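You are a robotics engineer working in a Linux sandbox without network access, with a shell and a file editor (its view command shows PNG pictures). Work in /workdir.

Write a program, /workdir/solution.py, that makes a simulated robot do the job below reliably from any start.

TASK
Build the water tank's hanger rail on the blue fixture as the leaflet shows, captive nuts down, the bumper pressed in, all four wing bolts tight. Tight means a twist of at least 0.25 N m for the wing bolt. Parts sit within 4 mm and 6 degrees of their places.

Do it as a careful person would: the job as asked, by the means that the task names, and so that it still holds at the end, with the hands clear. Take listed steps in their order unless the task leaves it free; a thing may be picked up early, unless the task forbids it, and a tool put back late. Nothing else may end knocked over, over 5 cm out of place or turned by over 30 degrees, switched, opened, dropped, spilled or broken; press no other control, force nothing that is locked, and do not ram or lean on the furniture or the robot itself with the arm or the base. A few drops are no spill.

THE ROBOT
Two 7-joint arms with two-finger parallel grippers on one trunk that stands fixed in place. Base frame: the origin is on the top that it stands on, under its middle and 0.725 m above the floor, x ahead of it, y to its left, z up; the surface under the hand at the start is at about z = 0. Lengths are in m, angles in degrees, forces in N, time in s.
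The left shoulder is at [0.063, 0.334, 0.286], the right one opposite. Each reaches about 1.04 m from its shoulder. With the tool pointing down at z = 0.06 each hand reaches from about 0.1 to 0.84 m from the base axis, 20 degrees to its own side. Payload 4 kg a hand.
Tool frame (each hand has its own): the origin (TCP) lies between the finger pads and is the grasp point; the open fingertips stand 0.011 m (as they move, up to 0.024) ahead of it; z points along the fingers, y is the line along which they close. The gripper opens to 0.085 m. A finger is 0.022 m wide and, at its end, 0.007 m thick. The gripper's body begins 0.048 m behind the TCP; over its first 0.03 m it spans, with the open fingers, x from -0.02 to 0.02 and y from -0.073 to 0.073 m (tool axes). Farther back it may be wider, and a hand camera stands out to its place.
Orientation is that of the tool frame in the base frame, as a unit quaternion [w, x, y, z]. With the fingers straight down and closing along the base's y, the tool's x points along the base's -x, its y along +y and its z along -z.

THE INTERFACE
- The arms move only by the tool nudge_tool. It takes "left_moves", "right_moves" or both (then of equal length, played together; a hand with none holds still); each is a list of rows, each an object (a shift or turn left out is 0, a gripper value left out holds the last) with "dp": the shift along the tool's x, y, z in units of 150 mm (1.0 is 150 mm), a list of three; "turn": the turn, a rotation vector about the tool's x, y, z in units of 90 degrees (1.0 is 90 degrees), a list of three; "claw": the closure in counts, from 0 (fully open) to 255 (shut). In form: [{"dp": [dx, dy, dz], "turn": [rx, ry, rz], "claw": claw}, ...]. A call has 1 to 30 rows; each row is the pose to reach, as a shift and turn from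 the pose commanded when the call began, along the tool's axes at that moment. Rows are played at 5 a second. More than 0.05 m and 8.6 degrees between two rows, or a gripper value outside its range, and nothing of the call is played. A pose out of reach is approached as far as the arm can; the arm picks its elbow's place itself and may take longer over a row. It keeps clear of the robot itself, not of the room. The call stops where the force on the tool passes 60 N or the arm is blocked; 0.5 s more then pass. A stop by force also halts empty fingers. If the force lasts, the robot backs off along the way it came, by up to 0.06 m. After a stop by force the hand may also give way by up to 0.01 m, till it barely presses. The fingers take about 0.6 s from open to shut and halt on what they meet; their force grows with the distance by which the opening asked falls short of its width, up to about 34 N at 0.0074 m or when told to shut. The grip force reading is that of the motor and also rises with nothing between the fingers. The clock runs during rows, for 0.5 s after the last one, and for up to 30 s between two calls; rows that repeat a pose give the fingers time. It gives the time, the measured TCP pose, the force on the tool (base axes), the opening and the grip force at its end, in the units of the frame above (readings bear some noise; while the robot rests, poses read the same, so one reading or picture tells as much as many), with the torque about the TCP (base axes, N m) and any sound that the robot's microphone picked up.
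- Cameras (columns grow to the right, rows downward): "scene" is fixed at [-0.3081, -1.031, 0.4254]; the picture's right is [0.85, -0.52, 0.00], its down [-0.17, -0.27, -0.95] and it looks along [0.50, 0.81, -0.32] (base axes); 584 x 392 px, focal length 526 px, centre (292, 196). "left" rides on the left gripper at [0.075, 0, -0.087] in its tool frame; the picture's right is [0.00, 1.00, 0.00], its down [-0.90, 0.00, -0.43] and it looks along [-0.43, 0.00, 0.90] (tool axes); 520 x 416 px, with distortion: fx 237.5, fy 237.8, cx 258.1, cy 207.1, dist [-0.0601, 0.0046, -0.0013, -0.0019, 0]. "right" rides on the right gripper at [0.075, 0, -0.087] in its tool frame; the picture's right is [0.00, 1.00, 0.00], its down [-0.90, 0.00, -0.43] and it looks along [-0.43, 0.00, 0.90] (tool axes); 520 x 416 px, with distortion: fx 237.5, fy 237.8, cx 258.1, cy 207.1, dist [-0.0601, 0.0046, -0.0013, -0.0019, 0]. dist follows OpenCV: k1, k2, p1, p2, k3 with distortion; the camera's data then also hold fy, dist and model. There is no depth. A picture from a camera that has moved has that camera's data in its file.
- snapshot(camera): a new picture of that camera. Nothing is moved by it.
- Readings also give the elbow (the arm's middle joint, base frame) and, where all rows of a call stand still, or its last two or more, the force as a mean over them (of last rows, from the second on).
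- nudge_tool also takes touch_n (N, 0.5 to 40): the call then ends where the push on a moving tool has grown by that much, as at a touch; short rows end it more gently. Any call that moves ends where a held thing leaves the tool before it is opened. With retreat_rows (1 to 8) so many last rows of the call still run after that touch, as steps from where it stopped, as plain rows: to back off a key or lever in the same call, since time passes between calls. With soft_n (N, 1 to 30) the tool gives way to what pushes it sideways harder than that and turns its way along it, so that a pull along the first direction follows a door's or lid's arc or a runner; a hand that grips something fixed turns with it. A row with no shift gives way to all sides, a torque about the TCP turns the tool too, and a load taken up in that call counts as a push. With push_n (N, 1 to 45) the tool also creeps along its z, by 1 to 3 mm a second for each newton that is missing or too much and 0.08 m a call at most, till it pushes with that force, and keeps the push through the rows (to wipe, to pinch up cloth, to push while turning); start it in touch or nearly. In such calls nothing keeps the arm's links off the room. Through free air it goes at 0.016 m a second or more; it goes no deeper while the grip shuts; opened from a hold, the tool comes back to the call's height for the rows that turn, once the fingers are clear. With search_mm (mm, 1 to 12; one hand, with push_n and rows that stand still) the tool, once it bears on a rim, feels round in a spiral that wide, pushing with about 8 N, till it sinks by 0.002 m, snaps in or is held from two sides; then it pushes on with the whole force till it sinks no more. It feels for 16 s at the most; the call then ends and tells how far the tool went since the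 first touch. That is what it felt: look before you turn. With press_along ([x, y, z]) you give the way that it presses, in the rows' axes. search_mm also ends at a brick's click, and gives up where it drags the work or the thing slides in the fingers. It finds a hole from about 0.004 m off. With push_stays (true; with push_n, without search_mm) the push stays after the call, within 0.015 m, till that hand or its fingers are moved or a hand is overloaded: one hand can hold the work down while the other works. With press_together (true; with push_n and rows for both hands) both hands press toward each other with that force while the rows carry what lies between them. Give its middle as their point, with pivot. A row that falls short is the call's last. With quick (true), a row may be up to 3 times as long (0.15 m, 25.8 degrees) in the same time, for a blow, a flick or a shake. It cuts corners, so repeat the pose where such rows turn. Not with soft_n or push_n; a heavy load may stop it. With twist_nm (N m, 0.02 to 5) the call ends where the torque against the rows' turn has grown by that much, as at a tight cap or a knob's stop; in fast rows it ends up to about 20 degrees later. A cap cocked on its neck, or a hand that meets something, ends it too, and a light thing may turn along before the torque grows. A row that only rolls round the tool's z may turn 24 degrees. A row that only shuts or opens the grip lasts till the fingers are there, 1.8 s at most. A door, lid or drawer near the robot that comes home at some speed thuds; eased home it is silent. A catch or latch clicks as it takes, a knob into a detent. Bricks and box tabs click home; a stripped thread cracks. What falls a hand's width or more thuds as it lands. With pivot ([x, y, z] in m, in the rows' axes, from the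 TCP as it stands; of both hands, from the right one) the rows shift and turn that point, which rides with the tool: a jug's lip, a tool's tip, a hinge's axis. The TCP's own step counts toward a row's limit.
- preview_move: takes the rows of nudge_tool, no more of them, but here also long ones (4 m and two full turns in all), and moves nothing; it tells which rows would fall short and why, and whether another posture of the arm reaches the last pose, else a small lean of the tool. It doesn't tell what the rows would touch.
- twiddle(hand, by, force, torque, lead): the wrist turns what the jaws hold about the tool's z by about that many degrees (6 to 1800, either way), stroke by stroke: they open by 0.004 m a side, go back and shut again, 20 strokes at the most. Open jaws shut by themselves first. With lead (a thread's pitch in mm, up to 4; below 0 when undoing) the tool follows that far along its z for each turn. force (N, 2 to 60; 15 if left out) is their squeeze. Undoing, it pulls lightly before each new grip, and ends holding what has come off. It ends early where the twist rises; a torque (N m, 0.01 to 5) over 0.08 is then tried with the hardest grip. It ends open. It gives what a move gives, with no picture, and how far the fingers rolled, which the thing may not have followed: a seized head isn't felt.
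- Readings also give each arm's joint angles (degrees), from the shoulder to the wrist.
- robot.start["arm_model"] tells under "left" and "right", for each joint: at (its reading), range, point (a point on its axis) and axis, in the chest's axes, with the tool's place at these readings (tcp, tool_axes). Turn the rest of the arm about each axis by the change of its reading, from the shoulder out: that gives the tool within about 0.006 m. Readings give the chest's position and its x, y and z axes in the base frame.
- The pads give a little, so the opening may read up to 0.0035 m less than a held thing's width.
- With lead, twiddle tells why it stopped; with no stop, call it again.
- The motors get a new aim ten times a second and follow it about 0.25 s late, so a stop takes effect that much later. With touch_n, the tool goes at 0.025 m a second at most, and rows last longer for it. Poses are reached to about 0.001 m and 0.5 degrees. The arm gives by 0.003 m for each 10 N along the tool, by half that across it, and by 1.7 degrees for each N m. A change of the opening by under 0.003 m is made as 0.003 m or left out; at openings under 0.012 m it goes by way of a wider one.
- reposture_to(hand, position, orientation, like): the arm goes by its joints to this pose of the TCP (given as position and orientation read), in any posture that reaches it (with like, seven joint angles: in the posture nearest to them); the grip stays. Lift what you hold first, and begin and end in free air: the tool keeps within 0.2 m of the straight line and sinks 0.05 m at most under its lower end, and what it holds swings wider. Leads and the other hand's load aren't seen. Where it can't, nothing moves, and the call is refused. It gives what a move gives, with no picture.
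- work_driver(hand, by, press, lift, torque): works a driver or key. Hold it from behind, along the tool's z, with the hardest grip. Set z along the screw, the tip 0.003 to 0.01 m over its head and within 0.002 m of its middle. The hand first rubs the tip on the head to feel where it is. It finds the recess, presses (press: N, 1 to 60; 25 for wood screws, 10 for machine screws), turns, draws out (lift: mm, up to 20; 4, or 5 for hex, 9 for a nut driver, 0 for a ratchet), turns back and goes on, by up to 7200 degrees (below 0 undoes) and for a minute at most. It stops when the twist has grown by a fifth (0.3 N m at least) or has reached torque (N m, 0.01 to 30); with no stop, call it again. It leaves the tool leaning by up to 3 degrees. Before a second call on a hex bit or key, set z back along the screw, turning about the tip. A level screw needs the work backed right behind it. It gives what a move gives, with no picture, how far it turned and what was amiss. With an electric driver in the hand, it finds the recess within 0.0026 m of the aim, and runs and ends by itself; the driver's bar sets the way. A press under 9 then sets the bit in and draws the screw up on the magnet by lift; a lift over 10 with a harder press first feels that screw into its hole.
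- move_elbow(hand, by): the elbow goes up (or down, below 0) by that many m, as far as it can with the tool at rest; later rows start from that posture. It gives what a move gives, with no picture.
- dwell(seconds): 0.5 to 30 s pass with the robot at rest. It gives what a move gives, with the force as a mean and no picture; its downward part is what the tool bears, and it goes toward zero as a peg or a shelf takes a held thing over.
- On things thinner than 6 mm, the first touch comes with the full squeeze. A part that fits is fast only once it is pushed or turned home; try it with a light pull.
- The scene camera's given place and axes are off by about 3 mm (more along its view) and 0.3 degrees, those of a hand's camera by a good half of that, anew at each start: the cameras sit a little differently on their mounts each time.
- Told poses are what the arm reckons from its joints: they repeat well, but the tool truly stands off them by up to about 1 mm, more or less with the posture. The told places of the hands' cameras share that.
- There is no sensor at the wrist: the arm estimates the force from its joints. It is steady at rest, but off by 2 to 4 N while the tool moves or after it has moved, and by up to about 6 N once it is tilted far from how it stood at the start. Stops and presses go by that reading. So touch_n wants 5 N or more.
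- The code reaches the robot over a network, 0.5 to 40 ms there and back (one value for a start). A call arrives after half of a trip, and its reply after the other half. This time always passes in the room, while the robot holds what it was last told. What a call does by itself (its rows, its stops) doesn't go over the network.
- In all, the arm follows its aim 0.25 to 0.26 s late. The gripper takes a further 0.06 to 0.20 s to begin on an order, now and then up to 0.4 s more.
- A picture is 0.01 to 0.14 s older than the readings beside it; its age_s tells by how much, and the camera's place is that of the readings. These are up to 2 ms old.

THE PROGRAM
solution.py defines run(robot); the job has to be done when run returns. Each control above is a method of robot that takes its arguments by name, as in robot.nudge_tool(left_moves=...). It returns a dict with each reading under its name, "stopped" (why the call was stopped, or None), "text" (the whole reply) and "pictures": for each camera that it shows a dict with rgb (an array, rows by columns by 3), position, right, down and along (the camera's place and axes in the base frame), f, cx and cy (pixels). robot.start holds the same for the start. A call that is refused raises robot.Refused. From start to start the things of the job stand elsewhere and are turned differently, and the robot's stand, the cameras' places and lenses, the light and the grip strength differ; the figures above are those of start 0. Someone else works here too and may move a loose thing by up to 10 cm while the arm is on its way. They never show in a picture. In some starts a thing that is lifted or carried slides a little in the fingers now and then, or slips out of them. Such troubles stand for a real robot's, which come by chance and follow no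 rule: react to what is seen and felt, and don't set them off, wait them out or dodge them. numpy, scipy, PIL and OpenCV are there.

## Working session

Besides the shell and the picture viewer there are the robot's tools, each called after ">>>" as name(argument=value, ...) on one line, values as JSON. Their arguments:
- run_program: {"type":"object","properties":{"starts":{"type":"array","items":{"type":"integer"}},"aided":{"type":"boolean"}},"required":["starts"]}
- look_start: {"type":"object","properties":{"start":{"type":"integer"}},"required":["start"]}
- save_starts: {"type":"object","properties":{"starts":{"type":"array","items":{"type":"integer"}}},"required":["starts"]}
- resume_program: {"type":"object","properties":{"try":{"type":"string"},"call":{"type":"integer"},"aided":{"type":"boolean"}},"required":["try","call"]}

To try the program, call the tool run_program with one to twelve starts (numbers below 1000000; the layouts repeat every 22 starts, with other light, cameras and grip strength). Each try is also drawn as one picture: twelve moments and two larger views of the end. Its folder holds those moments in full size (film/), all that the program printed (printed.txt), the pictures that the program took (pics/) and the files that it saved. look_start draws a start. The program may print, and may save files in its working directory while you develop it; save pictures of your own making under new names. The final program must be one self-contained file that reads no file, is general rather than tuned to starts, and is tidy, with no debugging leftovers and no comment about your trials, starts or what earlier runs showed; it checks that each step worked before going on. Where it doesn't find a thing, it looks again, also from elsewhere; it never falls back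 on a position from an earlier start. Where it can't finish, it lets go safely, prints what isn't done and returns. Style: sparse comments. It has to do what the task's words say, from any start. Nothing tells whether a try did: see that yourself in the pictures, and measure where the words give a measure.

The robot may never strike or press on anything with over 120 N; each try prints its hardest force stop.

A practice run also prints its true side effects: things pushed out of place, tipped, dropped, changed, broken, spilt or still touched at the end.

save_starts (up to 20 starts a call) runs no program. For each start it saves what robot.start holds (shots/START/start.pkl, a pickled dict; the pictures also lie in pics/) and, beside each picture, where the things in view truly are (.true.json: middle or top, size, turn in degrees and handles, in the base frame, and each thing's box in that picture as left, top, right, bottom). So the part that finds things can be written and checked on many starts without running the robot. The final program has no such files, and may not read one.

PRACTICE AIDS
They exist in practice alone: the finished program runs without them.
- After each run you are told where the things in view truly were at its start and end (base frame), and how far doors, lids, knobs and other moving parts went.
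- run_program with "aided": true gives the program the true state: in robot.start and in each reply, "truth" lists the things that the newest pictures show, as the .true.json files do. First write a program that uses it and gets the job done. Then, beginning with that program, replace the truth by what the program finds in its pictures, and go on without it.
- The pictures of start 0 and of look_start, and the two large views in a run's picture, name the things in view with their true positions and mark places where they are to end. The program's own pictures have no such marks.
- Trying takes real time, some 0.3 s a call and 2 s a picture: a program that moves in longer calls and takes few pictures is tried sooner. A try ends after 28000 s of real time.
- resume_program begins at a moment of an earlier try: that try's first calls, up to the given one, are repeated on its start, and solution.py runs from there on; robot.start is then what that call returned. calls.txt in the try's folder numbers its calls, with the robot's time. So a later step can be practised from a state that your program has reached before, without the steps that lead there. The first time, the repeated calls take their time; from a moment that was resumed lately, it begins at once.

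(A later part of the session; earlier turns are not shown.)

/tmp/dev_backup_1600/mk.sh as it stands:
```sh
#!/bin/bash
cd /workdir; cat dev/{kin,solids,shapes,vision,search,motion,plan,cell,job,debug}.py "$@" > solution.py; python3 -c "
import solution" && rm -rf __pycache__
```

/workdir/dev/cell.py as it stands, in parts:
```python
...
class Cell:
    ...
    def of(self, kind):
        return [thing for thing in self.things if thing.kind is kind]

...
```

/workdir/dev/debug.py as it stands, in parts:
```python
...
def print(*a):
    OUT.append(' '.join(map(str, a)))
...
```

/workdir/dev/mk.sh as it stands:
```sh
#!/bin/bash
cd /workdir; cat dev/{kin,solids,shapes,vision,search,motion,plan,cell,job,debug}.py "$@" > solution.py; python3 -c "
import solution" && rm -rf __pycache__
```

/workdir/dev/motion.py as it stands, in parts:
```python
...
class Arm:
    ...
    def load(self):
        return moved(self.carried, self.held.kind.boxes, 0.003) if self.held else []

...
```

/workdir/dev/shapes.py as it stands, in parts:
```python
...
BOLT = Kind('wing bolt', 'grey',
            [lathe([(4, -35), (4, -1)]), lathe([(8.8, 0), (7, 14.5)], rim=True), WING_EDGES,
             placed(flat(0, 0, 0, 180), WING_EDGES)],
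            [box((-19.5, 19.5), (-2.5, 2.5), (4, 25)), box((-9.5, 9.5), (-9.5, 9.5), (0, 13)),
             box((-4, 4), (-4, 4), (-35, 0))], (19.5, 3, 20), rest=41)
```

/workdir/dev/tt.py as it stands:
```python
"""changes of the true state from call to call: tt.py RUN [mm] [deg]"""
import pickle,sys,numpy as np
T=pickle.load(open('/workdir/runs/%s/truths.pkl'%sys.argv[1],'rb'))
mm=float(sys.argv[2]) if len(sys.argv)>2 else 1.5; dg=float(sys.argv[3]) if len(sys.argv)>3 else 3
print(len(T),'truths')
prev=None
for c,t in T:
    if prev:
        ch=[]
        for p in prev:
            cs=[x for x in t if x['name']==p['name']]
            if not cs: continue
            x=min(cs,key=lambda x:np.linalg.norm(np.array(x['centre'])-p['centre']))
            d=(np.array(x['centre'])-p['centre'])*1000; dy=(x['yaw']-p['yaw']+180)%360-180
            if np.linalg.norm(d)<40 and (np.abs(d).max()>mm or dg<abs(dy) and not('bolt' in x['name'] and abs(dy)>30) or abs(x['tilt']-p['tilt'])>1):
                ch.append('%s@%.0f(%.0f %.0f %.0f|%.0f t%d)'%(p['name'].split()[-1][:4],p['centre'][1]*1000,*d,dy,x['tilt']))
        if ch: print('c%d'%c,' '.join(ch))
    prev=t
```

```bash
cd /workdir; cat dev/debug.py; for s in 132 133 134 138; do echo == $s; python3 dev/tt.py 052_start$s 1.5 2.5 | tail -30; done
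```

```text
# ---- development only
import pickle, os, time, traceback
LOG = []
TRUTHS = []
OUT = []
_print = print
def print(*a):
    OUT.append(' '.join(map(str, a)))
STATE = {'calls': 0, 'reply': None}
def fmt(T): return '(%.1f %.1f %.1f|%.1f t%.1f)' % (*(T[:3, 3] * 1000), yaw_of(T), tilt_of(T))
def diff(A, B):
    return 'd(%.1f %.1f %.1f|%.1f %.1f %.1f)' % (*((B - A)[:3, 3] * 1000), *np.degrees(rotvec(B[:3, :3] @ A[:3, :3].T)))
def truth_near(kind, T):
    c = [t for t in (STATE.get('truth') or []) if kind.name in t['name']]
    if not c: return ''
    mid = np.array([corners(B, h) for B, h in kind.boxes]).reshape(-1, 3)
    mid = apply(T, (mid.min(0) + mid.max(0)) / 2)
    t = min(c, key=lambda t: np.linalg.norm(np.array(t['centre']) - mid))
    return 'truth-est[%.1f %.1f %.1f y%.0f t%d]' % (*((np.array(t['centre']) - mid) * 1000), wrap(t['yaw'] - yaw_of(T), 180), t['tilt'])
def note(what, *a):
    if what == 'refit':
        s = '%s %s %s met %.2f n%d %s' % (a[0].kind.name, fmt(a[1]), diff(a[0].T, a[1]), a[2], a[3], truth_near(a[0].kind, a[1]))
        LOG[-1]['fits'].append((a[0].kind.name, a[1]))
    elif what in ('suspect', 'found'):
        s = '%s %s met %.2f views %d %s' % (a[0].name, fmt(a[1]), a[2], a[3], truth_near(a[0], a[1]))
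        for l in LOG[-a[3]:]: l['fits'].append((a[0].name, a[1]))
    elif what == 'held':
        s = '%s %s met %.2f %s' % (a[0].kind.name, diff(a[3], a[1]), a[2], truth_near(a[0].kind, a[3]))
        LOG[-1]['fits'].append((a[0].kind.name, a[1]))
    elif what in ('plan', 'relay'):
        p = a[1]
        s = '%s %s lean %.0f grip %.0f from %s to %s cost %.1f' % (a[0].kind.name, p.arm.name, p.lean, p.grip.width * 1000, fmt(a[0].T), fmt(p.goal), p.cost)
    else:
        s = ' '.join(fmt(x) if isinstance(x, np.ndarray) and x.shape == (4, 4) else '%.4f' % x if isinstance(x, float) else str(x) for x in a)
    print('* [c%d p%d] %s %s' % (STATE['calls'], len(LOG) - 1, what, s))
class Spy:
    def __init__(s, robot): s.r = robot; s.start = robot.start; s.Refused = robot.Refused
    def __getattr__(s, name):
        f = getattr(s.r, name)
        def call(**k):
            STATE['calls'] += 1
            try: r = f(**k)
            except s.Refused as e:
                STATE['calls'] -= 1; print('  c%d %s REFUSED %s' % (STATE['calls'], name, e)); raise
            if r.get('truth'):
                STATE['truth'] = r['truth']; TRUTHS.append((STATE['calls'], r['truth']))
            if 'heard' in r and 'keys' not in STATE: STATE['keys'] = 1; print('  heard key', repr(r['heard']))
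            if name in ('snapshot', 'preview_move'): return r
            h = k.get('hand') or ('left' if 'left_moves' in k else 'right' if 'right_moves' in k else None)
            if h:
                opts = {a: (np.round(b, 2).tolist() if not isinstance(b, (str, bool)) else b) for a, b in k.items() if a not in ('left_moves', 'right_moves', 'hand', 'position', 'orientation', 'like', 'press_along')}
                extra = [l for l in r['text'].split('\n') if l.strip() and not l.startswith(('left_', 'right_', 'clock', 'chest', 'left joints', 'right joints'))]
                print('  c%d t%.0f %s %s %s p%s f%s m%s w%.1f g%.0f %s %s' % (STATE['calls'], r['clock'], name[:5], h[0], opts or '', np.round(np.array(r[h + '_position']) * 1000, 1).tolist(), np.round(r[h + '_ft_force'], 0).tolist(), np.round(r[h + '_torque'], 2).tolist(), r[h + '_grip_width'] * 1000, r[h + '_grasp_force'], 'STOP ' + r['stopped'].split('; the commanded')[0] if r['stopped'] else '', '|'.join(l for l in extra if not l.startswith(('stopped in', 'stops so')))[:300]))
            return r
        return call
def _look(self):
    r = self.robot.snapshot(camera=self.name)
    picture = r['pictures'][self.name]
    view = View(picture, self)
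    LOG.append(dict(cam=self.name, picture=picture, tool=self.tool, width=self.width, q=self.joints, mount=self.mount, white=self.white, load=self.load, truth=r.get('truth'), fits=[], call=STATE['calls']))
    return view
Arm.look = _look
KINDS = [FIXTURE, RACK, BOARD, BLOCK, *CARTONS, LEAFLET, PLATE, RAIL, BUMPER, PAD, BRACKET, BUSH, BOLT]
POINTS = {}
def checkpoint(cell):
    POINTS[STATE['calls']] = dict(things=[(KINDS.index(t.kind), {k: v for k, v in vars(t).items() if k not in ('kind', 'slots')}, [(KINDS.index(p), x, y) for p, x, y in t.slots]) for t in cell.things],
        settled=cell.settled, arms=[dict(mount=a.mount, white=a.white, parked=a.parked, rest=a.rest) for a in cell.arms], model=cell.robot.start['arm_model'], reply={k: v for k, v in cell.reply.items() if k != 'pictures'})
    POINTS[STATE['calls']] = copy.deepcopy(POINTS[STATE['calls']])
    print('* checkpoint', STATE['calls'])
def restore(robot, folder, call):
    P = pickle.load(open('/workdir/runs/%s/points.pkl' % folder, 'rb'))[call]
    robot.start = {**P['reply'], **robot.start, 'arm_model': P['model']}
    STATE['calls'] = call
    cell = Cell(robot)
    for k, d, slots in P['things']:
        t = Thing(KINDS[k], d['T']); vars(t).update(d); cell.things.append(t); t.slots = [(KINDS[p], x, y) for p, x, y in slots]
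    cell.fixture = cell.of(FIXTURE)[0]
    cell.settled = P.get('settled', False)
    for a, d in zip(cell.arms, P['arms']): vars(a).update(d)
    return cell
_run = run
RESUME = None
def resumed(cell):
    try: build(cell)
    except (Stuck, Trouble) as why: print('Stopped:', why)
    for action, arm in itertools.product((let_go, Arm.park), cell.arms): action(arm)
    print(left_undone(cell))
def run(robot):
    robot = Spy(robot)
    try:
        if RESUME: resumed(restore(robot, *RESUME))
        else: _run(robot)
    except Exception:
        print(traceback.format_exc())
    finally:
        _print(([o for o in OUT if o.startswith('Stopped')] + OUT[-1:])[0][-160:])
        open('out.txt', 'w').write('\n'.join(OUT) + '\n')
        pickle.dump(LOG, open('log.pkl', 'wb')); pickle.dump(POINTS, open('points.pkl', 'wb')); pickle.dump(TRUTHS, open('truths.pkl', 'wb'))
== 132
c256 brac@-275(1 0 -2|0 t0)
c272 brac@-95(0 0 -29|0 t0)
c273 brac@-95(0 -1 -13|0 t0)
c274 brac@-96(0 1 -3|0 t0)
c321 bush@-319(0 -1 -32|0 t1)
c322 bush@-320(0 0 -12|-9 t0)
c338 bush@-140(-1 0 -32|0 t0)
c339 bush@-140(0 0 -12|0 t0)
c355 bush@-230(0 -1 -32|0 t0)
c356 bush@-231(1 0 -12|-16 t0)
c373 bush@-51(-1 1 -32|0 t1)
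c374 bush@-50(0 0 -12|-8 t0)
c400 bolt@-229(0 -2 -16|0 t0)
c401 bolt@-231(0 1 -28|0 t0)
c402 bolt@-230(1 0 -4|0 t0)
c418 plat@-230(0 0 0|-3 t0)
c444 bolt@-320(-1 0 -16|0 t0)
c445 bolt@-320(0 0 -28|0 t0)
c446 bolt@-320(1 0 -4|0 t0)
c483 bolt@-139(-2 -2 -16|0 t0)
c484 bolt@-141(2 1 -28|0 t0)
c485 bolt@-140(1 1 -4|0 t0)
c524 bolt@-51(-1 0 -16|0 t0)
c525 bolt@-51(1 1 -27|0 t0)
c526 bush@-50(1 0 0|17 t0) bolt@-50(1 1 -5|1 t0)
c656 bush@-320(-1 0 0|-5 t0)
c679 bolt@-230(0 0 0|-9 t0)
c687 bolt@-230(0 0 0|-4 t0)
c761 bolt@-50(0 0 0|-9 t0)
c814 bush@-320(0 -1 0|9 t0)
== 133
c360 bush@169(0 0 -12|-8 t0)
c387 bolt@349(-1 1 -16|0 t1)
c388 bolt@350(1 -1 -28|0 t0)
c389 bush@350(-1 1 0|-4 t0) bolt@349(-1 2 -4|0 t0)
c404 bolt@351(0 0 0|-23 t0)
c409 bolt@351(2 -1 -1|179 t0)
c433 bolt@169(-1 0 -16|0 t0)
c434 bolt@169(1 0 -27|0 t0)
c435 bolt@169(0 0 -5|0 t0)
c453 bolt@169(0 0 0|-6 t0)
c461 bolt@170(0 0 0|-6 t0)
c481 bolt@79(-1 1 -16|0 t1)
c482 bolt@80(1 1 -27|0 t0)
c483 bush@80(1 0 0|-28 t0) bolt@81(1 -1 -5|0 t0)
c498 bolt@80(-2 0 -1|-105 t0)
c518 bolt@259(-1 1 -16|0 t0)
c519 bush@261(-1 -1 0|3 t0) bolt@260(0 -1 -27|0 t0)
c520 bolt@259(1 1 -5|-1 t0)
c535 brac@124(1 2 0|-1 t0) bush@169(1 1 0|-3 t0) bush@350(0 0 0|63 t0) bush@80(0 0 0|-3 t0) bolt@350(1 0 0|5 t0)
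c545 plat@259(-1 2 0|1 t0) bush@259(0 2 0|6 t0) bolt@259(-1 2 -1|-6 t0)
c596 pad@125(0 0 0|3 t0) bush@170(-1 0 0|5 t0) bush@261(0 -2 0|-5 t0) bush@350(-2 0 0|1 t0) bush@80(2 0 0|-13 t0) bolt@170(-1 0 0|4 t0)
c614 bolt@260(0 0 0|-18 t0)
c631 bolt@170(0 0 0|-4 t0)
c686 bolt@170(0 0 0|-25 t0)
c715 bush@80(0 0 0|3 t0)
c756 plat@260(0 1 0|3 t0) bush@260(1 0 0|9 t0) bush@349(-1 1 3|-22 t1) bush@80(1 0 0|-3 t0) bolt@260(0 1 0|8 t0) bolt@80(2 0 -1|167 t0) bolt@350(0 0 0|-3 t0)
c761 bush@350(1 0 -3|1 t0) bolt@80(-2 0 0|-92 t0)
c764 bolt@80(0 0 0|-10 t0)
c781 bolt@350(0 0 0|-3 t0)
c837 bolt@350(0 0 0|-16 t0)
== 134
c322 bush@349(2 0 -32|0 t0)
c323 bush@349(-1 1 -12|10 t0)
c339 bush@260(0 -1 -32|0 t0)
c340 bush@259(0 1 -12|6 t0)
c359 bush@80(0 0 -32|0 t0)
c360 bush@80(1 0 -13|0 t0)
c387 bolt@349(0 1 -16|0 t0)
c388 bolt@350(0 -1 -28|0 t0)
c389 bolt@349(0 0 -3|0 t0)
c404 bolt@349(0 0 0|-24 t0)
c430 bolt@260(1 0 -16|0 t0)
c431 bolt@260(-1 0 -27|0 t0)
c432 bolt@260(1 -1 -4|0 t0)
c447 bolt@259(0 0 0|-10 t0)
c475 bolt@80(0 0 -16|0 t0)
c476 bolt@80(0 0 -27|0 t0)
c477 bolt@80(0 0 -5|0 t0)
c505 pad@124(0 2 0|0 t0) bush@169(2 1 0|-1 t0)
c520 bolt@170(1 0 -16|0 t1)
c521 bolt@170(-1 0 -27|0 t1)
c522 bush@170(1 1 0|6 t0) bolt@170(1 1 -4|2 t0)
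c537 plat@171(0 -1 0|-3 t0)
c546 bush@80(2 0 0|1 t0) bush@170(1 0 0|-48 t0)
c612 bolt@260(0 0 0|-24 t0)
c615 bolt@260(0 0 0|-11 t0)
c685 bolt@170(0 0 0|-6 t0)
c755 bolt@350(0 0 0|-4 t0)
c756 bolt@350(1 0 0|-14 t0)
c762 bolt@350(0 0 0|-8 t0)
c828 bolt@80(0 0 0|-5 t0)
== 138
c325 bush@258(0 1 -12|-2 t0)
c344 bush@80(0 0 -32|0 t0)
c345 bush@80(0 -1 -13|-12 t0)
c361 bush@169(-1 1 -33|0 t0)
c362 bush@170(1 -1 -12|-7 t0)
c389 bolt@349(0 0 -16|0 t0)
c390 bolt@349(0 0 -28|0 t0)
c391 bolt@349(-1 0 -4|0 t0)
c406 bolt@349(0 0 0|-24 t0)
c435 bolt@81(0 -1 -16|0 t0)
c436 bolt@80(0 0 -27|0 t0)
c437 bolt@80(0 -1 -5|0 t0)
c480 bolt@260(0 -1 -17|0 t0)
c481 bolt@259(0 1 -27|0 t0)
c482 bolt@260(0 0 -4|0 t0)
c517 bolt@170(0 -1 -16|0 t0)
c518 bolt@169(0 1 -27|0 t0)
c519 bolt@170(2 -1 -5|0 t0)
c543 bolt@169(0 1 0|3 t0)
c554 bolt@170(0 0 0|-3 t0)
c579 bush@169(-1 1 0|4 t0) bush@349(0 2 0|-5 t0) bush@80(2 0 0|-1 t0) bolt@80(2 0 0|4 t0)
c594 plat@350(2 0 0|-2 t0) bush@260(0 1 0|3 t0) bush@80(0 1 0|4 t0) bolt@350(2 0 0|-2 t0)
c609 bush@170(0 0 -1|-11 t0) bush@81(-1 -1 -1|-4 t0)
c612 bolt@170(0 0 0|-12 t0)
c686 bolt@260(0 0 0|-11 t0)
c757 bolt@80(0 0 0|-16 t0)
c760 bolt@80(-1 0 0|-5 t0)
c829 bolt@349(0 0 0|-4 t0)
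c830 bolt@349(0 0 0|-4 t0)
c831 bolt@349(0 0 0|-4 t0)
```

```bash
cd /workdir; cat dev/x1.py; ls runs | tail -30; grep -n "checkpoint" runs/046_start121/out.txt | tail -12; python3 - <<'E'
import pickle
P=pickle.load(open('/workdir/runs/046_start121/points.pkl','rb'))
print(sorted(P))
for k,d,s in P[753]['things']:
    if k>=12: print(k,{a:(b if a not in('T','seen') else (b[:3,3].round(4).tolist() if a=='T' else None)) for a,b in d.items()})
E
```

```text
RESUME=('046_start121',490)
038_start101
039_start101
040_start113
040_start114
041_start115
041_start116
042_start115
042_start116
043_start115
043_start116
044_start117
044_start118
044_start119
044_start120
045_start119
046_start121
046_start122
046_start124
046_start129
046_start130
046_start137
047_start121
048_start121
049_start121
050_start121
051_start121
052_start132
052_start133
052_start134
052_start138
889:* checkpoint 865
922:* checkpoint 921
959:* checkpoint 987
961:* checkpoint 988
972:* checkpoint 1008
993:* checkpoint 1025
1006:* checkpoint 1047
1020:* checkpoint 1057
1039:* checkpoint 1087
1144:* checkpoint 1189
1159:* checkpoint 1203
1178:* checkpoint 1220
[54, 72, 90, 110, 143, 161, 182, 202, 213, 246, 263, 290, 300, 310, 328, 346, 365, 399, 426, 443, 461, 490, 578, 667, 753, 762, 784, 801, 823, 832, 864, 865, 921, 987, 988, 1008, 1025, 1047, 1057, 1087, 1189, 1203, 1220]
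12 {'T': [0.2101, -0.1399, 0.061], 'seen': None, 'seated': True, 'finished': False, 'lost': False, 'strayed': False, 'trusted': False, 'failed': [], 'misses': []}
12 {'T': [0.21, -0.0499, 0.061], 'seen': None, 'seated': True, 'finished': False, 'lost': False, 'strayed': False, 'trusted': False, 'failed': [], 'misses': []}
12 {'T': [0.2102, -0.2299, 0.061], 'seen': None, 'seated': True, 'finished': False, 'lost': False, 'strayed': False, 'trusted': False, 'failed': [], 'misses': []}
12 {'T': [0.2102, -0.3199, 0.061], 'seen': None, 'seated': True, 'finished': False, 'lost': False, 'strayed': False, 'trusted': False, 'failed': [], 'misses': []}
13 {'T': [0.2102, -0.0496, 0.0688], 'seen': None, 'seated': True, 'finished': True, 'lost': False, 'strayed': False, 'trusted': False, 'failed': [], 'misses': []}
13 {'T': [0.2107, -0.1399, 0.0676], 'seen': None, 'seated': True, 'finished': True, 'lost': False, 'strayed': False, 'trusted': False, 'failed': [], 'misses': []}
13 {'T': [0.2107, -0.23, 0.0689], 'seen': None, 'seated': True, 'finished': True, 'lost': False, 'strayed': False, 'trusted': False, 'failed': [], 'misses': []}
13 {'T': [0.2102, -0.3199, 0.078], 'seen': None, 'seated': True, 'finished': False, 'lost': False, 'strayed': False, 'trusted': False, 'failed': [], 'misses': []}
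```

```bash
cd /workdir; cat dev/kin.py dev/solids.py dev/shapes.py
```

```text
import collections
import contextlib
import copy
import functools
import itertools
import math
import re

import cv2
import numpy as np
from scipy.optimize import linear_sum_assignment
from scipy.sparse.csgraph import dijkstra
from scipy.spatial.transform import Rotation

HANDS = ('left', 'right')
UP = np.array([0.0, 0.0, 1.0])


# ---------------------------------------------------------------- poses

def pose(p=(0, 0, 0), R=None):
    T = np.eye(4)
    T[:3, 3] = p
    if R is not None:
        T[:3, :3] = R
    return T


def turn(axis, deg):
    return Rotation.from_euler(axis, deg, degrees=True).as_matrix()


def flat(x, y, z, yaw):
    return pose((x, y, z), turn('z', yaw))


def inv(T):
    return pose(-T[:3, :3].T @ T[:3, 3], T[:3, :3].T)


def apply(T, pts):
    return np.asarray(pts, float) @ T[:3, :3].T + T[:3, 3]


def shifted(T, d):
    return pose(T[:3, 3] + d, T[:3, :3])


def yaw_of(T):
    return math.degrees(math.atan2(T[1, 0], T[0, 0]))


def tilt_of(T):
    return math.degrees(math.acos(np.clip(T[2, 2], -1, 1)))


def rotvec(R):
    return Rotation.from_matrix(R).as_rotvec()


def twist(v):
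    return pose(v[:3], Rotation.from_rotvec(v[3:]).as_matrix())


def gap(A, B):
    return (float(np.linalg.norm(A[:3, 3] - B[:3, 3])),
            math.degrees(np.linalg.norm(rotvec(A[:3, :3].T @ B[:3, :3]))))


def between(A, B, t):
    R = A[:3, :3] @ Rotation.from_rotvec(t * rotvec(A[:3, :3].T @ B[:3, :3])).as_matrix()
    return pose(A[:3, 3] + t * (B[:3, 3] - A[:3, 3]), R)


def wrap(deg, period=360.0):
    return (deg + period / 2) % period - period / 2


def pointing_down(yaw, lean=0.0):
    """Tool axes: fingers down, the camera toward `yaw`; a lean above 0 lifts the camera's side."""
    return turn('z', yaw) @ np.diag([1.0, -1.0, -1.0]) @ turn('y', lean)


# ---------------------------------------------------------------- kinematics

class Chain:
    """One arm as a product of turns about its joint axes, for many postures at once."""

    def __init__(self, model, chest):
        self.axis = np.array(model['axis'], float) @ chest[:3, :3].T
        self.axis /= np.linalg.norm(self.axis, axis=1)[:, None]
        self.point = apply(chest, model['point'])
        u, _, vt = np.linalg.svd(np.array(model['tool_axes'], float).T)
        self.tool = chest @ pose(model['tcp'], u @ vt)
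        self.limits = np.array(model['range'], float)
        frames = self.frames(-np.array([model['at']], float))[0]
        self.axis = np.einsum('jab,jb->ja', frames[:, :3, :3], self.axis)
        self.point = np.einsum('jab,jb->ja', frames[:, :3, :3], self.point) + frames[:, :3, 3]
        self.tool = frames[6] @ self.tool
        self.shoulder = np.array([*self.point[0, :2], self.point[1, 2]])
        self.upper = self.point[3, 2] - self.point[1, 2]
        self.fore = self.point[5, 2] - self.point[3, 2]
        self.hand = self.tool[2, 3] - self.point[5, 2]

    def frames(self, q):
        a = np.radians(q)[..., None, None]
        K = np.cross(np.eye(3), self.axis[:, None])
        R = np.eye(3) + np.sin(a) * K + (1 - np.cos(a)) * (K @ K)
        F = np.zeros(q.shape + (4, 4))
        F[..., :3, :3] = R
        F[..., :3, 3] = self.point - np.einsum('njab,jb->nja', R, self.point)
        F[..., 3, 3] = 1
        for j in range(1, 7):
            F[:, j] = F[:, j - 1] @ F[:, j]
        return F

    def forward(self, q):
        """Tool poses, and the joints' points and axes."""
        F = self.frames(np.atleast_2d(np.asarray(q, float)))
        points = np.einsum('njab,jb->nja', F[..., :3, :3], self.point) + F[..., :3, 3]
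        return F[:, 6] @ self.tool, points, np.einsum('njab,jb->nja', F[..., :3, :3], self.axis)

    def seeds(self, T, flip):
        """Elbow-up postures of the ideal arm; `flip` (1 or -1) is the way the wrist bends."""
        w = T[:, :3, 3] - self.hand * T[:, :3, 2] - self.shoulder
        d = np.clip(np.linalg.norm(w, axis=1), 0.2, self.upper + self.fore - 0.003)
        bend = np.arccos((d ** 2 - self.upper ** 2 - self.fore ** 2) / (2 * self.upper * self.fore))
        lift = np.arccos((d ** 2 + self.upper ** 2 - self.fore ** 2) / (2 * self.upper * d))
        q = np.zeros((len(T), 7))
        q[:, 0] = np.arctan2(w[:, 1], w[:, 0]) * self.axis[0, 2]
        q[:, 1] = (np.arctan2(np.hypot(w[:, 0], w[:, 1]), w[:, 2]) - lift) * self.axis[1, 1]
        q[:, 3] = bend * self.axis[3, 1]
        W = self.frames(np.degrees(q))[:, 3, :3, :3].transpose(0, 2, 1) @ T[:, :3, :3] @ self.tool[:3, :3].T
        q[:, 4] = np.arctan2(flip * W[:, 1, 2], flip * W[:, 0, 2]) * self.axis[4, 2]
        q[:, 5] = flip * np.arccos(np.clip(W[:, 2, 2], -1, 1)) * self.axis[5, 1]
        q[:, 6] = np.arctan2(flip * W[:, 2, 1], -flip * W[:, 2, 0]) * self.axis[6, 2]
        return np.degrees(q)

    def solve(self, T, q, rounds=8):
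        """Postures near q that reach the poses T, and which of them do."""
        q = np.array(q, float)
        for _ in range(rounds + 1):
            now, points, axes = self.forward(q)
            spin = Rotation.from_matrix(T[:, :3, :3] @ now[:, :3, :3].transpose(0, 2, 1)).as_rotvec()
            err = np.concatenate([T[:, :3, 3] - now[:, :3, 3], 0.3 * spin], 1)
            miss = np.linalg.norm(err, axis=1)
            if miss.max() < 2e-4:
                break
            J = np.concatenate([np.cross(axes, now[:, None, :3, 3] - points), 0.3 * axes], 2)
            step = J @ np.linalg.solve(J.transpose(0, 2, 1) @ J + 1e-4 * np.eye(6), err[..., None])
            step = np.degrees(step[..., 0])
            q += step * np.minimum(1, 20 / (np.abs(step).max(1) + 1e-9))[:, None]
        return q, miss < 1e-3

    def slack(self, q):
        """Degrees to spare before a joint's stop; the stretched elbow counts as a stop."""
        room = np.minimum(q - self.limits[:, 0], self.limits[:, 1] - q)
        room[..., 3] = np.minimum(3 * (self.limits[3, 1] - q[..., 3]), q[..., 3] - 10)
        return room.min(-1)


# ---------------------------------------------------------------- solids

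def box(x, y, z):
    """A box as (pose, half sizes), from its spans in millimetres."""
    span = np.array([x, y, z], float) / 1000
    return pose(span.mean(1)), np.abs(span[:, 1] - span[:, 0]) / 2


def moved(T, boxes, grow=0.0):
    return [(T @ B, half + grow) for B, half in boxes]


def stack(boxes):
    return np.array([B for B, _ in boxes]), np.array([half for _, half in boxes])


def corners(B, half):
    return apply(B, np.array(list(itertools.product((-1, 1), repeat=3))) * half)


def ball_gaps(centres, radii, B, half):
    """Distances between balls (..., n) and boxes (..., m), as (..., n, m)."""
    d = centres[..., :, None, :] - B[..., None, :, :3, 3]
    local = np.abs(np.einsum('...nma,...mab->...nmb', d, B[..., :3, :3])) - half
    return np.linalg.norm(np.maximum(local, 0), axis=-1) + np.minimum(local.max(-1), 0) - radii[:, None]


def box_gaps(A, a, B, b):
    """Separation of pairs of boxes, by the widest gap along a separating axis."""
    R = A[:, :3, :3].transpose(0, 2, 1) @ B[:, :3, :3]
    t = np.einsum('na,nab->nb', B[:, :3, 3] - A[:, :3, 3], A[:, :3, :3])
    cols = R.transpose(0, 2, 1)
    crossed = np.cross(np.eye(3)[None, :, None], cols[:, None]).reshape(len(A), 9, 3)
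    axes = np.concatenate([np.broadcast_to(np.eye(3), R.shape), cols, crossed], 1)
    size = np.linalg.norm(axes, axis=2)
    reach = (np.abs(axes) * a[:, None]).sum(2) + (np.abs(axes @ R) * b[:, None]).sum(2)
    wide = (np.abs((axes * t[:, None]).sum(2)) - reach) / np.maximum(size, 1e-3)
    return np.where(size > 1e-3, wide, -1).max(1)


def crossings(eye, points, B, half):
    """Where the rays from the eye to points (at 1) enter and leave each box; they miss it where enter > leave."""
    start = np.einsum('ma,mab->mb', eye - B[:, :3, 3], B[:, :3, :3])
    ray = np.einsum('na,mab->nmb', points - eye, B[:, :3, :3]) + 1e-9
    near, far = (-half - start) / ray, (half - start) / ray
    return np.minimum(near, far).max(2), np.maximum(near, far).min(2)


def tip_ahead(width):
    """How far the fingertips stand ahead of the TCP at this opening."""
    return math.sqrt(0.05715 ** 2 - (width / 2 - 0.0052) ** 2) - 0.0323


def finger_boxes(width):
    """Pad ends, pads, knuckles, links and palm in the tool frame."""
    w, t = 500 * width, 1000 * tip_ahead(width)
    spans = [(11, w, w + 7.5, t - 7, t), (11, w, w + 13.5, t - 38, t - 6),
             (15, w + 1, w + 32, -50, t - 37), (19.5, min(w, 8), w + 14, -60, t - 39)]
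    out = [box((-x, x), (s * y0, s * y1), (z0, z1)) for x, y0, y1, z0, z1 in spans for s in (1, -1)]
    return out + [box((-20, 20), (-max(68, w + 32), max(68, w + 32)), (-100, -48))]


CAMERA = pose((0.075, 0, -0.087), turn('y', -25.5) @ turn('z', 90))
HAND_BODY = [(CAMERA @ pose((0, 0, -0.013)), np.array([0.016, 0.016, 0.012])),
             box((36, 68), (-6, 6), (-128, -104)), box((30, 83), (-47, 47), (-166, -142)),
             box((-56, -28), (-16, 16), (-123, -82)), box((-32, 32), (-32, 32), (-150, -100))]
POLE = [box((-95, 78), (-28, 28), (70, 118)), box((-50, 50), (-50, 50), (0, 75)),
        (pose((-0.085, 0, 0.46), turn('y', -13.5)), np.array([0.022, 0.022, 0.37])),
        box((-230, -70), (-100, 100), (720, 980))]


def hand_boxes(width):
    """The hand with the room that each piece of it should be left."""
    fingers = finger_boxes(width)
    same = np.eye(4)
    return (moved(same, fingers[:2], 0.0004) + moved(same, fingers[2:4], 0.001)
            + moved(same, fingers[4:], 0.003) + moved(same, HAND_BODY, 0.006))


def link_balls(points, tool):
    """Balls along an arm: four for its column and shoulder, then the moving links."""
    foot, shoulder = points[:, 0] * [1, 1, 0], points[:, 0] * [1, 1, 0] + points[:, 1] * UP
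    spec = [(foot, shoulder, (0.1, 0.32, 0.54, 0.76), 0.052), (shoulder, shoulder, (0,), 0.068),
            (points[:, 1], points[:, 3], (0.2, 0.35, 0.5, 0.65, 0.8), 0.054), (points[:, 3], points[:, 3], (0,), 0.068),
            (points[:, 3], points[:, 5], (0.2, 0.4, 0.6, 0.8), 0.048), (points[:, 5], points[:, 5], (0,), 0.056),
            (points[:, 5], tool[:, :3, 3], (0.15, 0.3, 0.45, 0.57), 0.043)]
    centres = np.stack([a + t * (b - a) for a, b, ts, _ in spec for t in ts], 1)
    return centres, np.array([r for _, _, ts, r in spec for _ in ts])


# ---------------------------------------------------------------- shapes
# An edge sample is four rows: its place, the normals of the two faces that meet
# there, and a flag for rims, which count also where they are no outline.

def samples(places, first, second, rim=False):
    places = np.array(places, float) / 1000
    return np.stack(np.broadcast_arrays(places, first, second, np.full(3, float(rim))), 1)


def prism(outline, z0, z1, step=3.0, rim=False):
    """Edges of an upright prism whose outline (mm) runs counter-clockwise."""
    points = np.array(outline, float)
    sides = np.roll(points, -1, 0) - points
    lengths = np.linalg.norm(sides, axis=1)
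    normals = np.c_[sides[:, 1], -sides[:, 0], 0 * lengths] / lengths[:, None]
    heights = np.arange(z0 + step / 2, z1, step)
    out = []
    for k, (p, side, length) in enumerate(zip(points, sides, lengths)):
        n = max(1, round(length / step))
        xy = p + (np.arange(n)[:, None] + 0.5) / n * side
        out += [samples(np.c_[xy, np.full(n, z1)], UP, normals[k], rim),
                samples(np.c_[xy, np.full(n, z0)], -UP, normals[k]),
                samples(np.c_[np.tile(p, (len(heights), 1)), heights], normals[k - 1], normals[k])]
    return np.concatenate(out)


def slab(x, y, z0, z1, step=3.0, rim=False):
    return prism([(x, y), (-x, y), (-x, -y), (x, -y)], z0, z1, step, rim)


def circle(r, n, x=0.0, y=0.0):
    a = np.arange(n) * 2 * np.pi / n
    return np.c_[x + r * np.cos(a), y + r * np.sin(a)]


def hole(x, y, r, z0, z1):
    """A hole that is seen through; one with no depth stands for a dark hole's rim."""
    edges = prism(circle(r, int(8 + 2 * r), x, y)[::-1], z0, z1, 100, z0 == z1)
    return edges[edges[:, 1, 2] > 0] if z0 == z1 else edges


def lathe(profile, n=32, rim=False):
    """Edges of a turned solid; its profile (r, z in mm) runs from the bottom to the top."""
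    profile = np.array(profile, float)
    along = np.diff(profile, axis=0)
    faces = np.vstack([(0, -1), along[:, ::-1] * (1, -1) / np.linalg.norm(along, axis=1)[:, None], (0, 1)])

    def spun(rz, shift=0.0):
        a = (np.arange(n) + shift) * 2 * np.pi / n
        return np.c_[rz[0] * np.cos(a), rz[0] * np.sin(a), np.full(n, rz[1])]

    out = []
    for k, point in enumerate(profile):
        cap, side = sorted(faces[k:k + 2], key=lambda f: -abs(f[1]))
        out.append(samples(spun(point), spun(cap), spun(side), rim and k == len(profile) - 1))
    for point, side, face in zip(profile, along, faces[1:]):
        count = round(np.linalg.norm(side) / 2)
        out += [samples(spun(point + (k + 0.5) / count * side), spun(face, -0.5), spun(face, 0.5))
                for k in range(count)]
    return np.concatenate(out)


def placed(T, edges):
    out = edges.copy()
    out[:, :3] = edges[:, :3] @ T[:3, :3].T
    out[:, 0] += T[:3, 3]
    return out


def ramp(value, low, high):
    return np.clip((value - low) / (high - low), 0, 1)


def tint(rgb, hue, spread, least):
    """How well colours agree with a hue (degrees) of at least some strength."""
    u, v = rgb[..., 0] - rgb[..., 1], rgb[..., 1] - rgb[..., 2]
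    off = np.abs(wrap(np.degrees(np.arctan2(v, u)) - hue))
    return ramp(off, 1.4 * spread, 0.7 * spread) * ramp(chroma(rgb), 0.6 * least, 1.2 * least)


def chroma(rgb):
    return (rgb.max(-1) - rgb.min(-1)) / (rgb.mean(-1) + 0.08)


COLOURS = {
    'blue': lambda rgb: tint(rgb, -117, 30, 0.25),
    'red': lambda rgb: tint(rgb, 6, 16, 0.3),
    'brass': lambda rgb: tint(rgb, 85, 22, 0.25),
    'wood': lambda rgb: tint(rgb, 50, 14, 0.25),
    'black': lambda rgb: ramp(rgb.max(-1), 0.52, 0.36) * ramp(chroma(rgb), 0.45, 0.3),
    'grey': lambda rgb: ramp(chroma(rgb), 0.36, 0.2),
    'ivory': lambda rgb: ramp(chroma(rgb), 0.36, 0.2) * ramp(rgb.mean(-1), 0.35, 0.55),
}


class Kind:
    """A kind of thing. Its frame lies in the face that it is seated on, x along its length."""

    def __init__(self, name, colour, edges, boxes, face, holes=(), rest=0.0, period=180, least=0.75):
        self.name, self.colour, self.edges, self.boxes = name, COLOURS[colour], np.concatenate(edges), boxes
        self.face, self.holes, self.rest, self.period, self.least = face, holes, rest / 1000, period, least
        points = np.concatenate([corners(B, half) for B, half in boxes])
        self.middle, self.half = (points.max(0) + points.min(0)) / 2, np.ptp(points, axis=0) / 2

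    def lowest(self, T):
        return (self.edges[:, 0] @ T[2, :3]).min() + T[2, 3]


FLIP = pose(R=turn('x', 180))
NESTS = (-135, -45, 45, 135)
SLOTS = (-81, -27, 27, 81)
PINS = ((-102, -11), (-78, 11), (78, -11), (102, 11))
STRIP_HOLES = ((-45, 0, 7.7), (45, 0, 7.7), (-12, -11, 3.7), (12, 11, 3.7))
RAIL_HOLES = [(x, 0, 6) for x in NESTS] + [(x, y, 3.25) for x, y in PINS] + [(0, 0, 4.2)]
WING = [(6, 4), (12, 7), (17, 12), (19.5, 18), (18.5, 23), (14.5, 25), (10.5, 23.5), (7, 18.5), (4.5, 14)]
WING_EDGES = placed(pose(R=turn('x', 90)), prism(WING, -2.2, 2.2, 2))

FIXTURE = Kind('fixture', 'blue',
               [slab(190, 45, 0, 6, 5)] + [hole(x, 0, 10.25, 38, 38) for x in NESTS],
               [box((-190, 190), (-45, 45), (0, 6)), box((-172, 172), (-17, 17), (0, 41))]
               + [box((x - 3, x + 3), (y - 3, y + 3), (0, 68)) for x, y in PINS], (190, 45, 6))
RACK = Kind('rack', 'wood', [slab(85, 70, 0, 5)],
            [box((-85, 85), (-70, 70), (0, 6))]
            + [box((x - 3.5, x + 3.5), (-66, 66), (0, 25)) for x in (-65, -25, 25, 65)], (85, 70, 10), least=0.5)
BOARD = Kind('board', 'wood', [slab(99, 54, 0, 30)], [box((-99, 99), (-54, 54), (0, 30))], (99, 54, 30))
BLOCK = Kind('block', 'wood', [slab(22.5, 22.5, 0, 16)], [box((-23, 23), (-23, 23), (0, 16))],
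             (22.5, 22.5, 16), [(0, 0, 13)], period=90)
CARTONS = [Kind('carton', 'wood', [slab(x, 75, 0, 100, 6)], [box((-x, x), (-75, 75), (0, 100))], (x, 75, 100))
           for x in (110, 130)]
EASEL = pose((0, 0, 0.003), turn('x', 60))
LEAFLET = Kind('leaflet', 'ivory', [placed(EASEL @ pose((0, 0.149, 0)), slab(210, 149, -3, 0, 6))],
               moved(EASEL, [box((-216, 216), (0, 305), (-60, 5))]), None)
PLATE = Kind('plate', 'grey',
             [slab(29, 20, 0, 5, 2, True), hole(0, 0, 5, 5, 5), placed(FLIP, hole(0, 0, 4.6, 12.5, 12.5)),
              placed(FLIP, lathe([(8.3, 5), (8.3, 12.5)], 20))],
             [box((-29, 29), (-20, 20), (0, 5)), box((-9, 9), (-9, 9), (-12.5, 0))], (29, 20, 5), rest=25, least=0.55)
RAIL = Kind('rail', 'red', [slab(170, 25, -15, 1.5, 4)] + [hole(*h, 3, 3) for h in RAIL_HOLES],
            [box((-170, 170), (-25, 25), (-15, 3))], (170, 25, 3), rest=15)
BUMPER = Kind('bumper', 'black',
              [lathe([(12, 0), (12, 11), (7.5, 15)]), placed(FLIP, lathe([(3.9, 0.5), (3.9, 5.3)], 16))],
              [box((-12, 12), (-12, 12), (0, 15)), box((-4, 4), (-4, 4), (-5, 0))], (12, None, 10),
              rest=16, period=0)
PAD, SQUEEZED_PAD = (Kind('pad', 'black', [slab(66, y, 0, 8)] + [hole(*h, 0, 8) for h in STRIP_HOLES[:2]],
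                          [box((-66, 66), (-20, 20), (0, 8))], (66, 20, 8), STRIP_HOLES[:2]) for y in (20, 19.3))
BRACKET = Kind('bracket', 'brass',
               [slab(66, 20, 0, 4), slab(2, 20, 5, 34)] + [hole(*h, 0, 4) for h in STRIP_HOLES],
               [box((-66, 66), (-20, 20), (0, 4)), box((-2, 2), (-20, 20), (4, 34))], (66, 20, 4), STRIP_HOLES[:2])
BUSH = Kind('bush', 'ivory',
            [prism(circle(12, 32), 0, 9, 2, True), hole(0, 0, 5.5, 9, 9), placed(FLIP, hole(0, 0, 5.5, 10, 10)),
             placed(FLIP, lathe([(7.5, 1), (7.5, 10)], 24))],
            [box((-12, 12), (-12, 12), (0, 9)), box((-7.5, 7.5), (-7.5, 7.5), (-10, 0))], (12, None, 9),
            [(0, 0, 5.5)], rest=30, period=0)
BOLT = Kind('wing bolt', 'grey',
            [lathe([(4, -35), (4, -1)]), lathe([(8.8, 0), (7, 14.5)], rim=True), WING_EDGES,
             placed(flat(0, 0, 0, 180), WING_EDGES)],
            [box((-19.5, 19.5), (-2.5, 2.5), (4, 25)), box((-9.5, 9.5), (-9.5, 9.5), (0, 13)),
             box((-4, 4), (-4, 4), (-35, 0))], (19.5, 3, 20), rest=41)
```

```bash
cd /workdir; cat > dev/x1.py <<'E'
RESUME=('046_start121',753)
_restore = restore
def restore(robot, folder, call):
    cell = _restore(robot, folder, call)
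    for t in cell.of(BOLT): t.started = True
    return cell
E
dev/mk.sh dev/x1.py; grep -n "checkpoint 753" -B2 -A3 runs/046_start121/out.txt | cut -c1-200; sed -n '750,756p' runs/046_start121/calls.txt | cut -c1-160; ls runs/051_start121 runs/050_start121; head -3 runs/051_start121/out.txt | cut -c1-200
```

```text
796-  c752 t1522 nudge l  p[212.0, -47.6, 108.9] f[-0.0, 2.0, -0.0] m[-0.52, -0.29, 0.03] w20.0 g0  
797-  c753 t1524 nudge l  p[212.3, -47.3, 142.5] f[0.0, 1.0, -1.0] m[-0.24, -0.37, -0.15] w20.0 g0  
798:* checkpoint 753
799-  c754 t1524 nudge l  p[212.3, -47.4, 142.4] f[0.0, 1.0, -1.0] m[-0.25, -0.37, -0.12] w20.0 g0  
800-  c755 t1532 repos l  p[210.6, -320.5, 147.3] f[1.0, -0.0, 0.0] m[-0.05, -0.12, -0.03] w20.0 g0  
801-  c756 t1533 nudge l  p[210.8, -320.4, 147.3] f[-1.0, 1.0, 0.0] m[-0.29, -0.46, 0.06] w20.0 g0  
750 1520.4 s nudge_tool
751 1521.5 s nudge_tool
752 1522.4 s nudge_tool
753 1523.5 s nudge_tool
754 1524.4 s nudge_tool
755 1531.9 s reposture_to
756 1533.3 s nudge_tool
runs/050_start121:
calls.txt
film
film.png
log.pkl
out.txt
pics
points.pkl
printed.txt
solution.py
truths.pkl

runs/051_start121:
calls.txt
film
film.png
log.pkl
out.txt
pics
points.pkl
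printed.txt
solution.py
truths.pkl
* checkpoint 490
  c491 t936 repos r  p[162.4, -611.7, 305.5] f[-0.0, -1.0, -0.0] m[0.03, -0.14, 0.13] w84.8 g0  
  c492 t936 nudge l  p[355.4, 278.5, 305.4] f[-1.0, -1.0, -1.0] m[-0.05, -0.42, -0.18] w20.0 g0  
```

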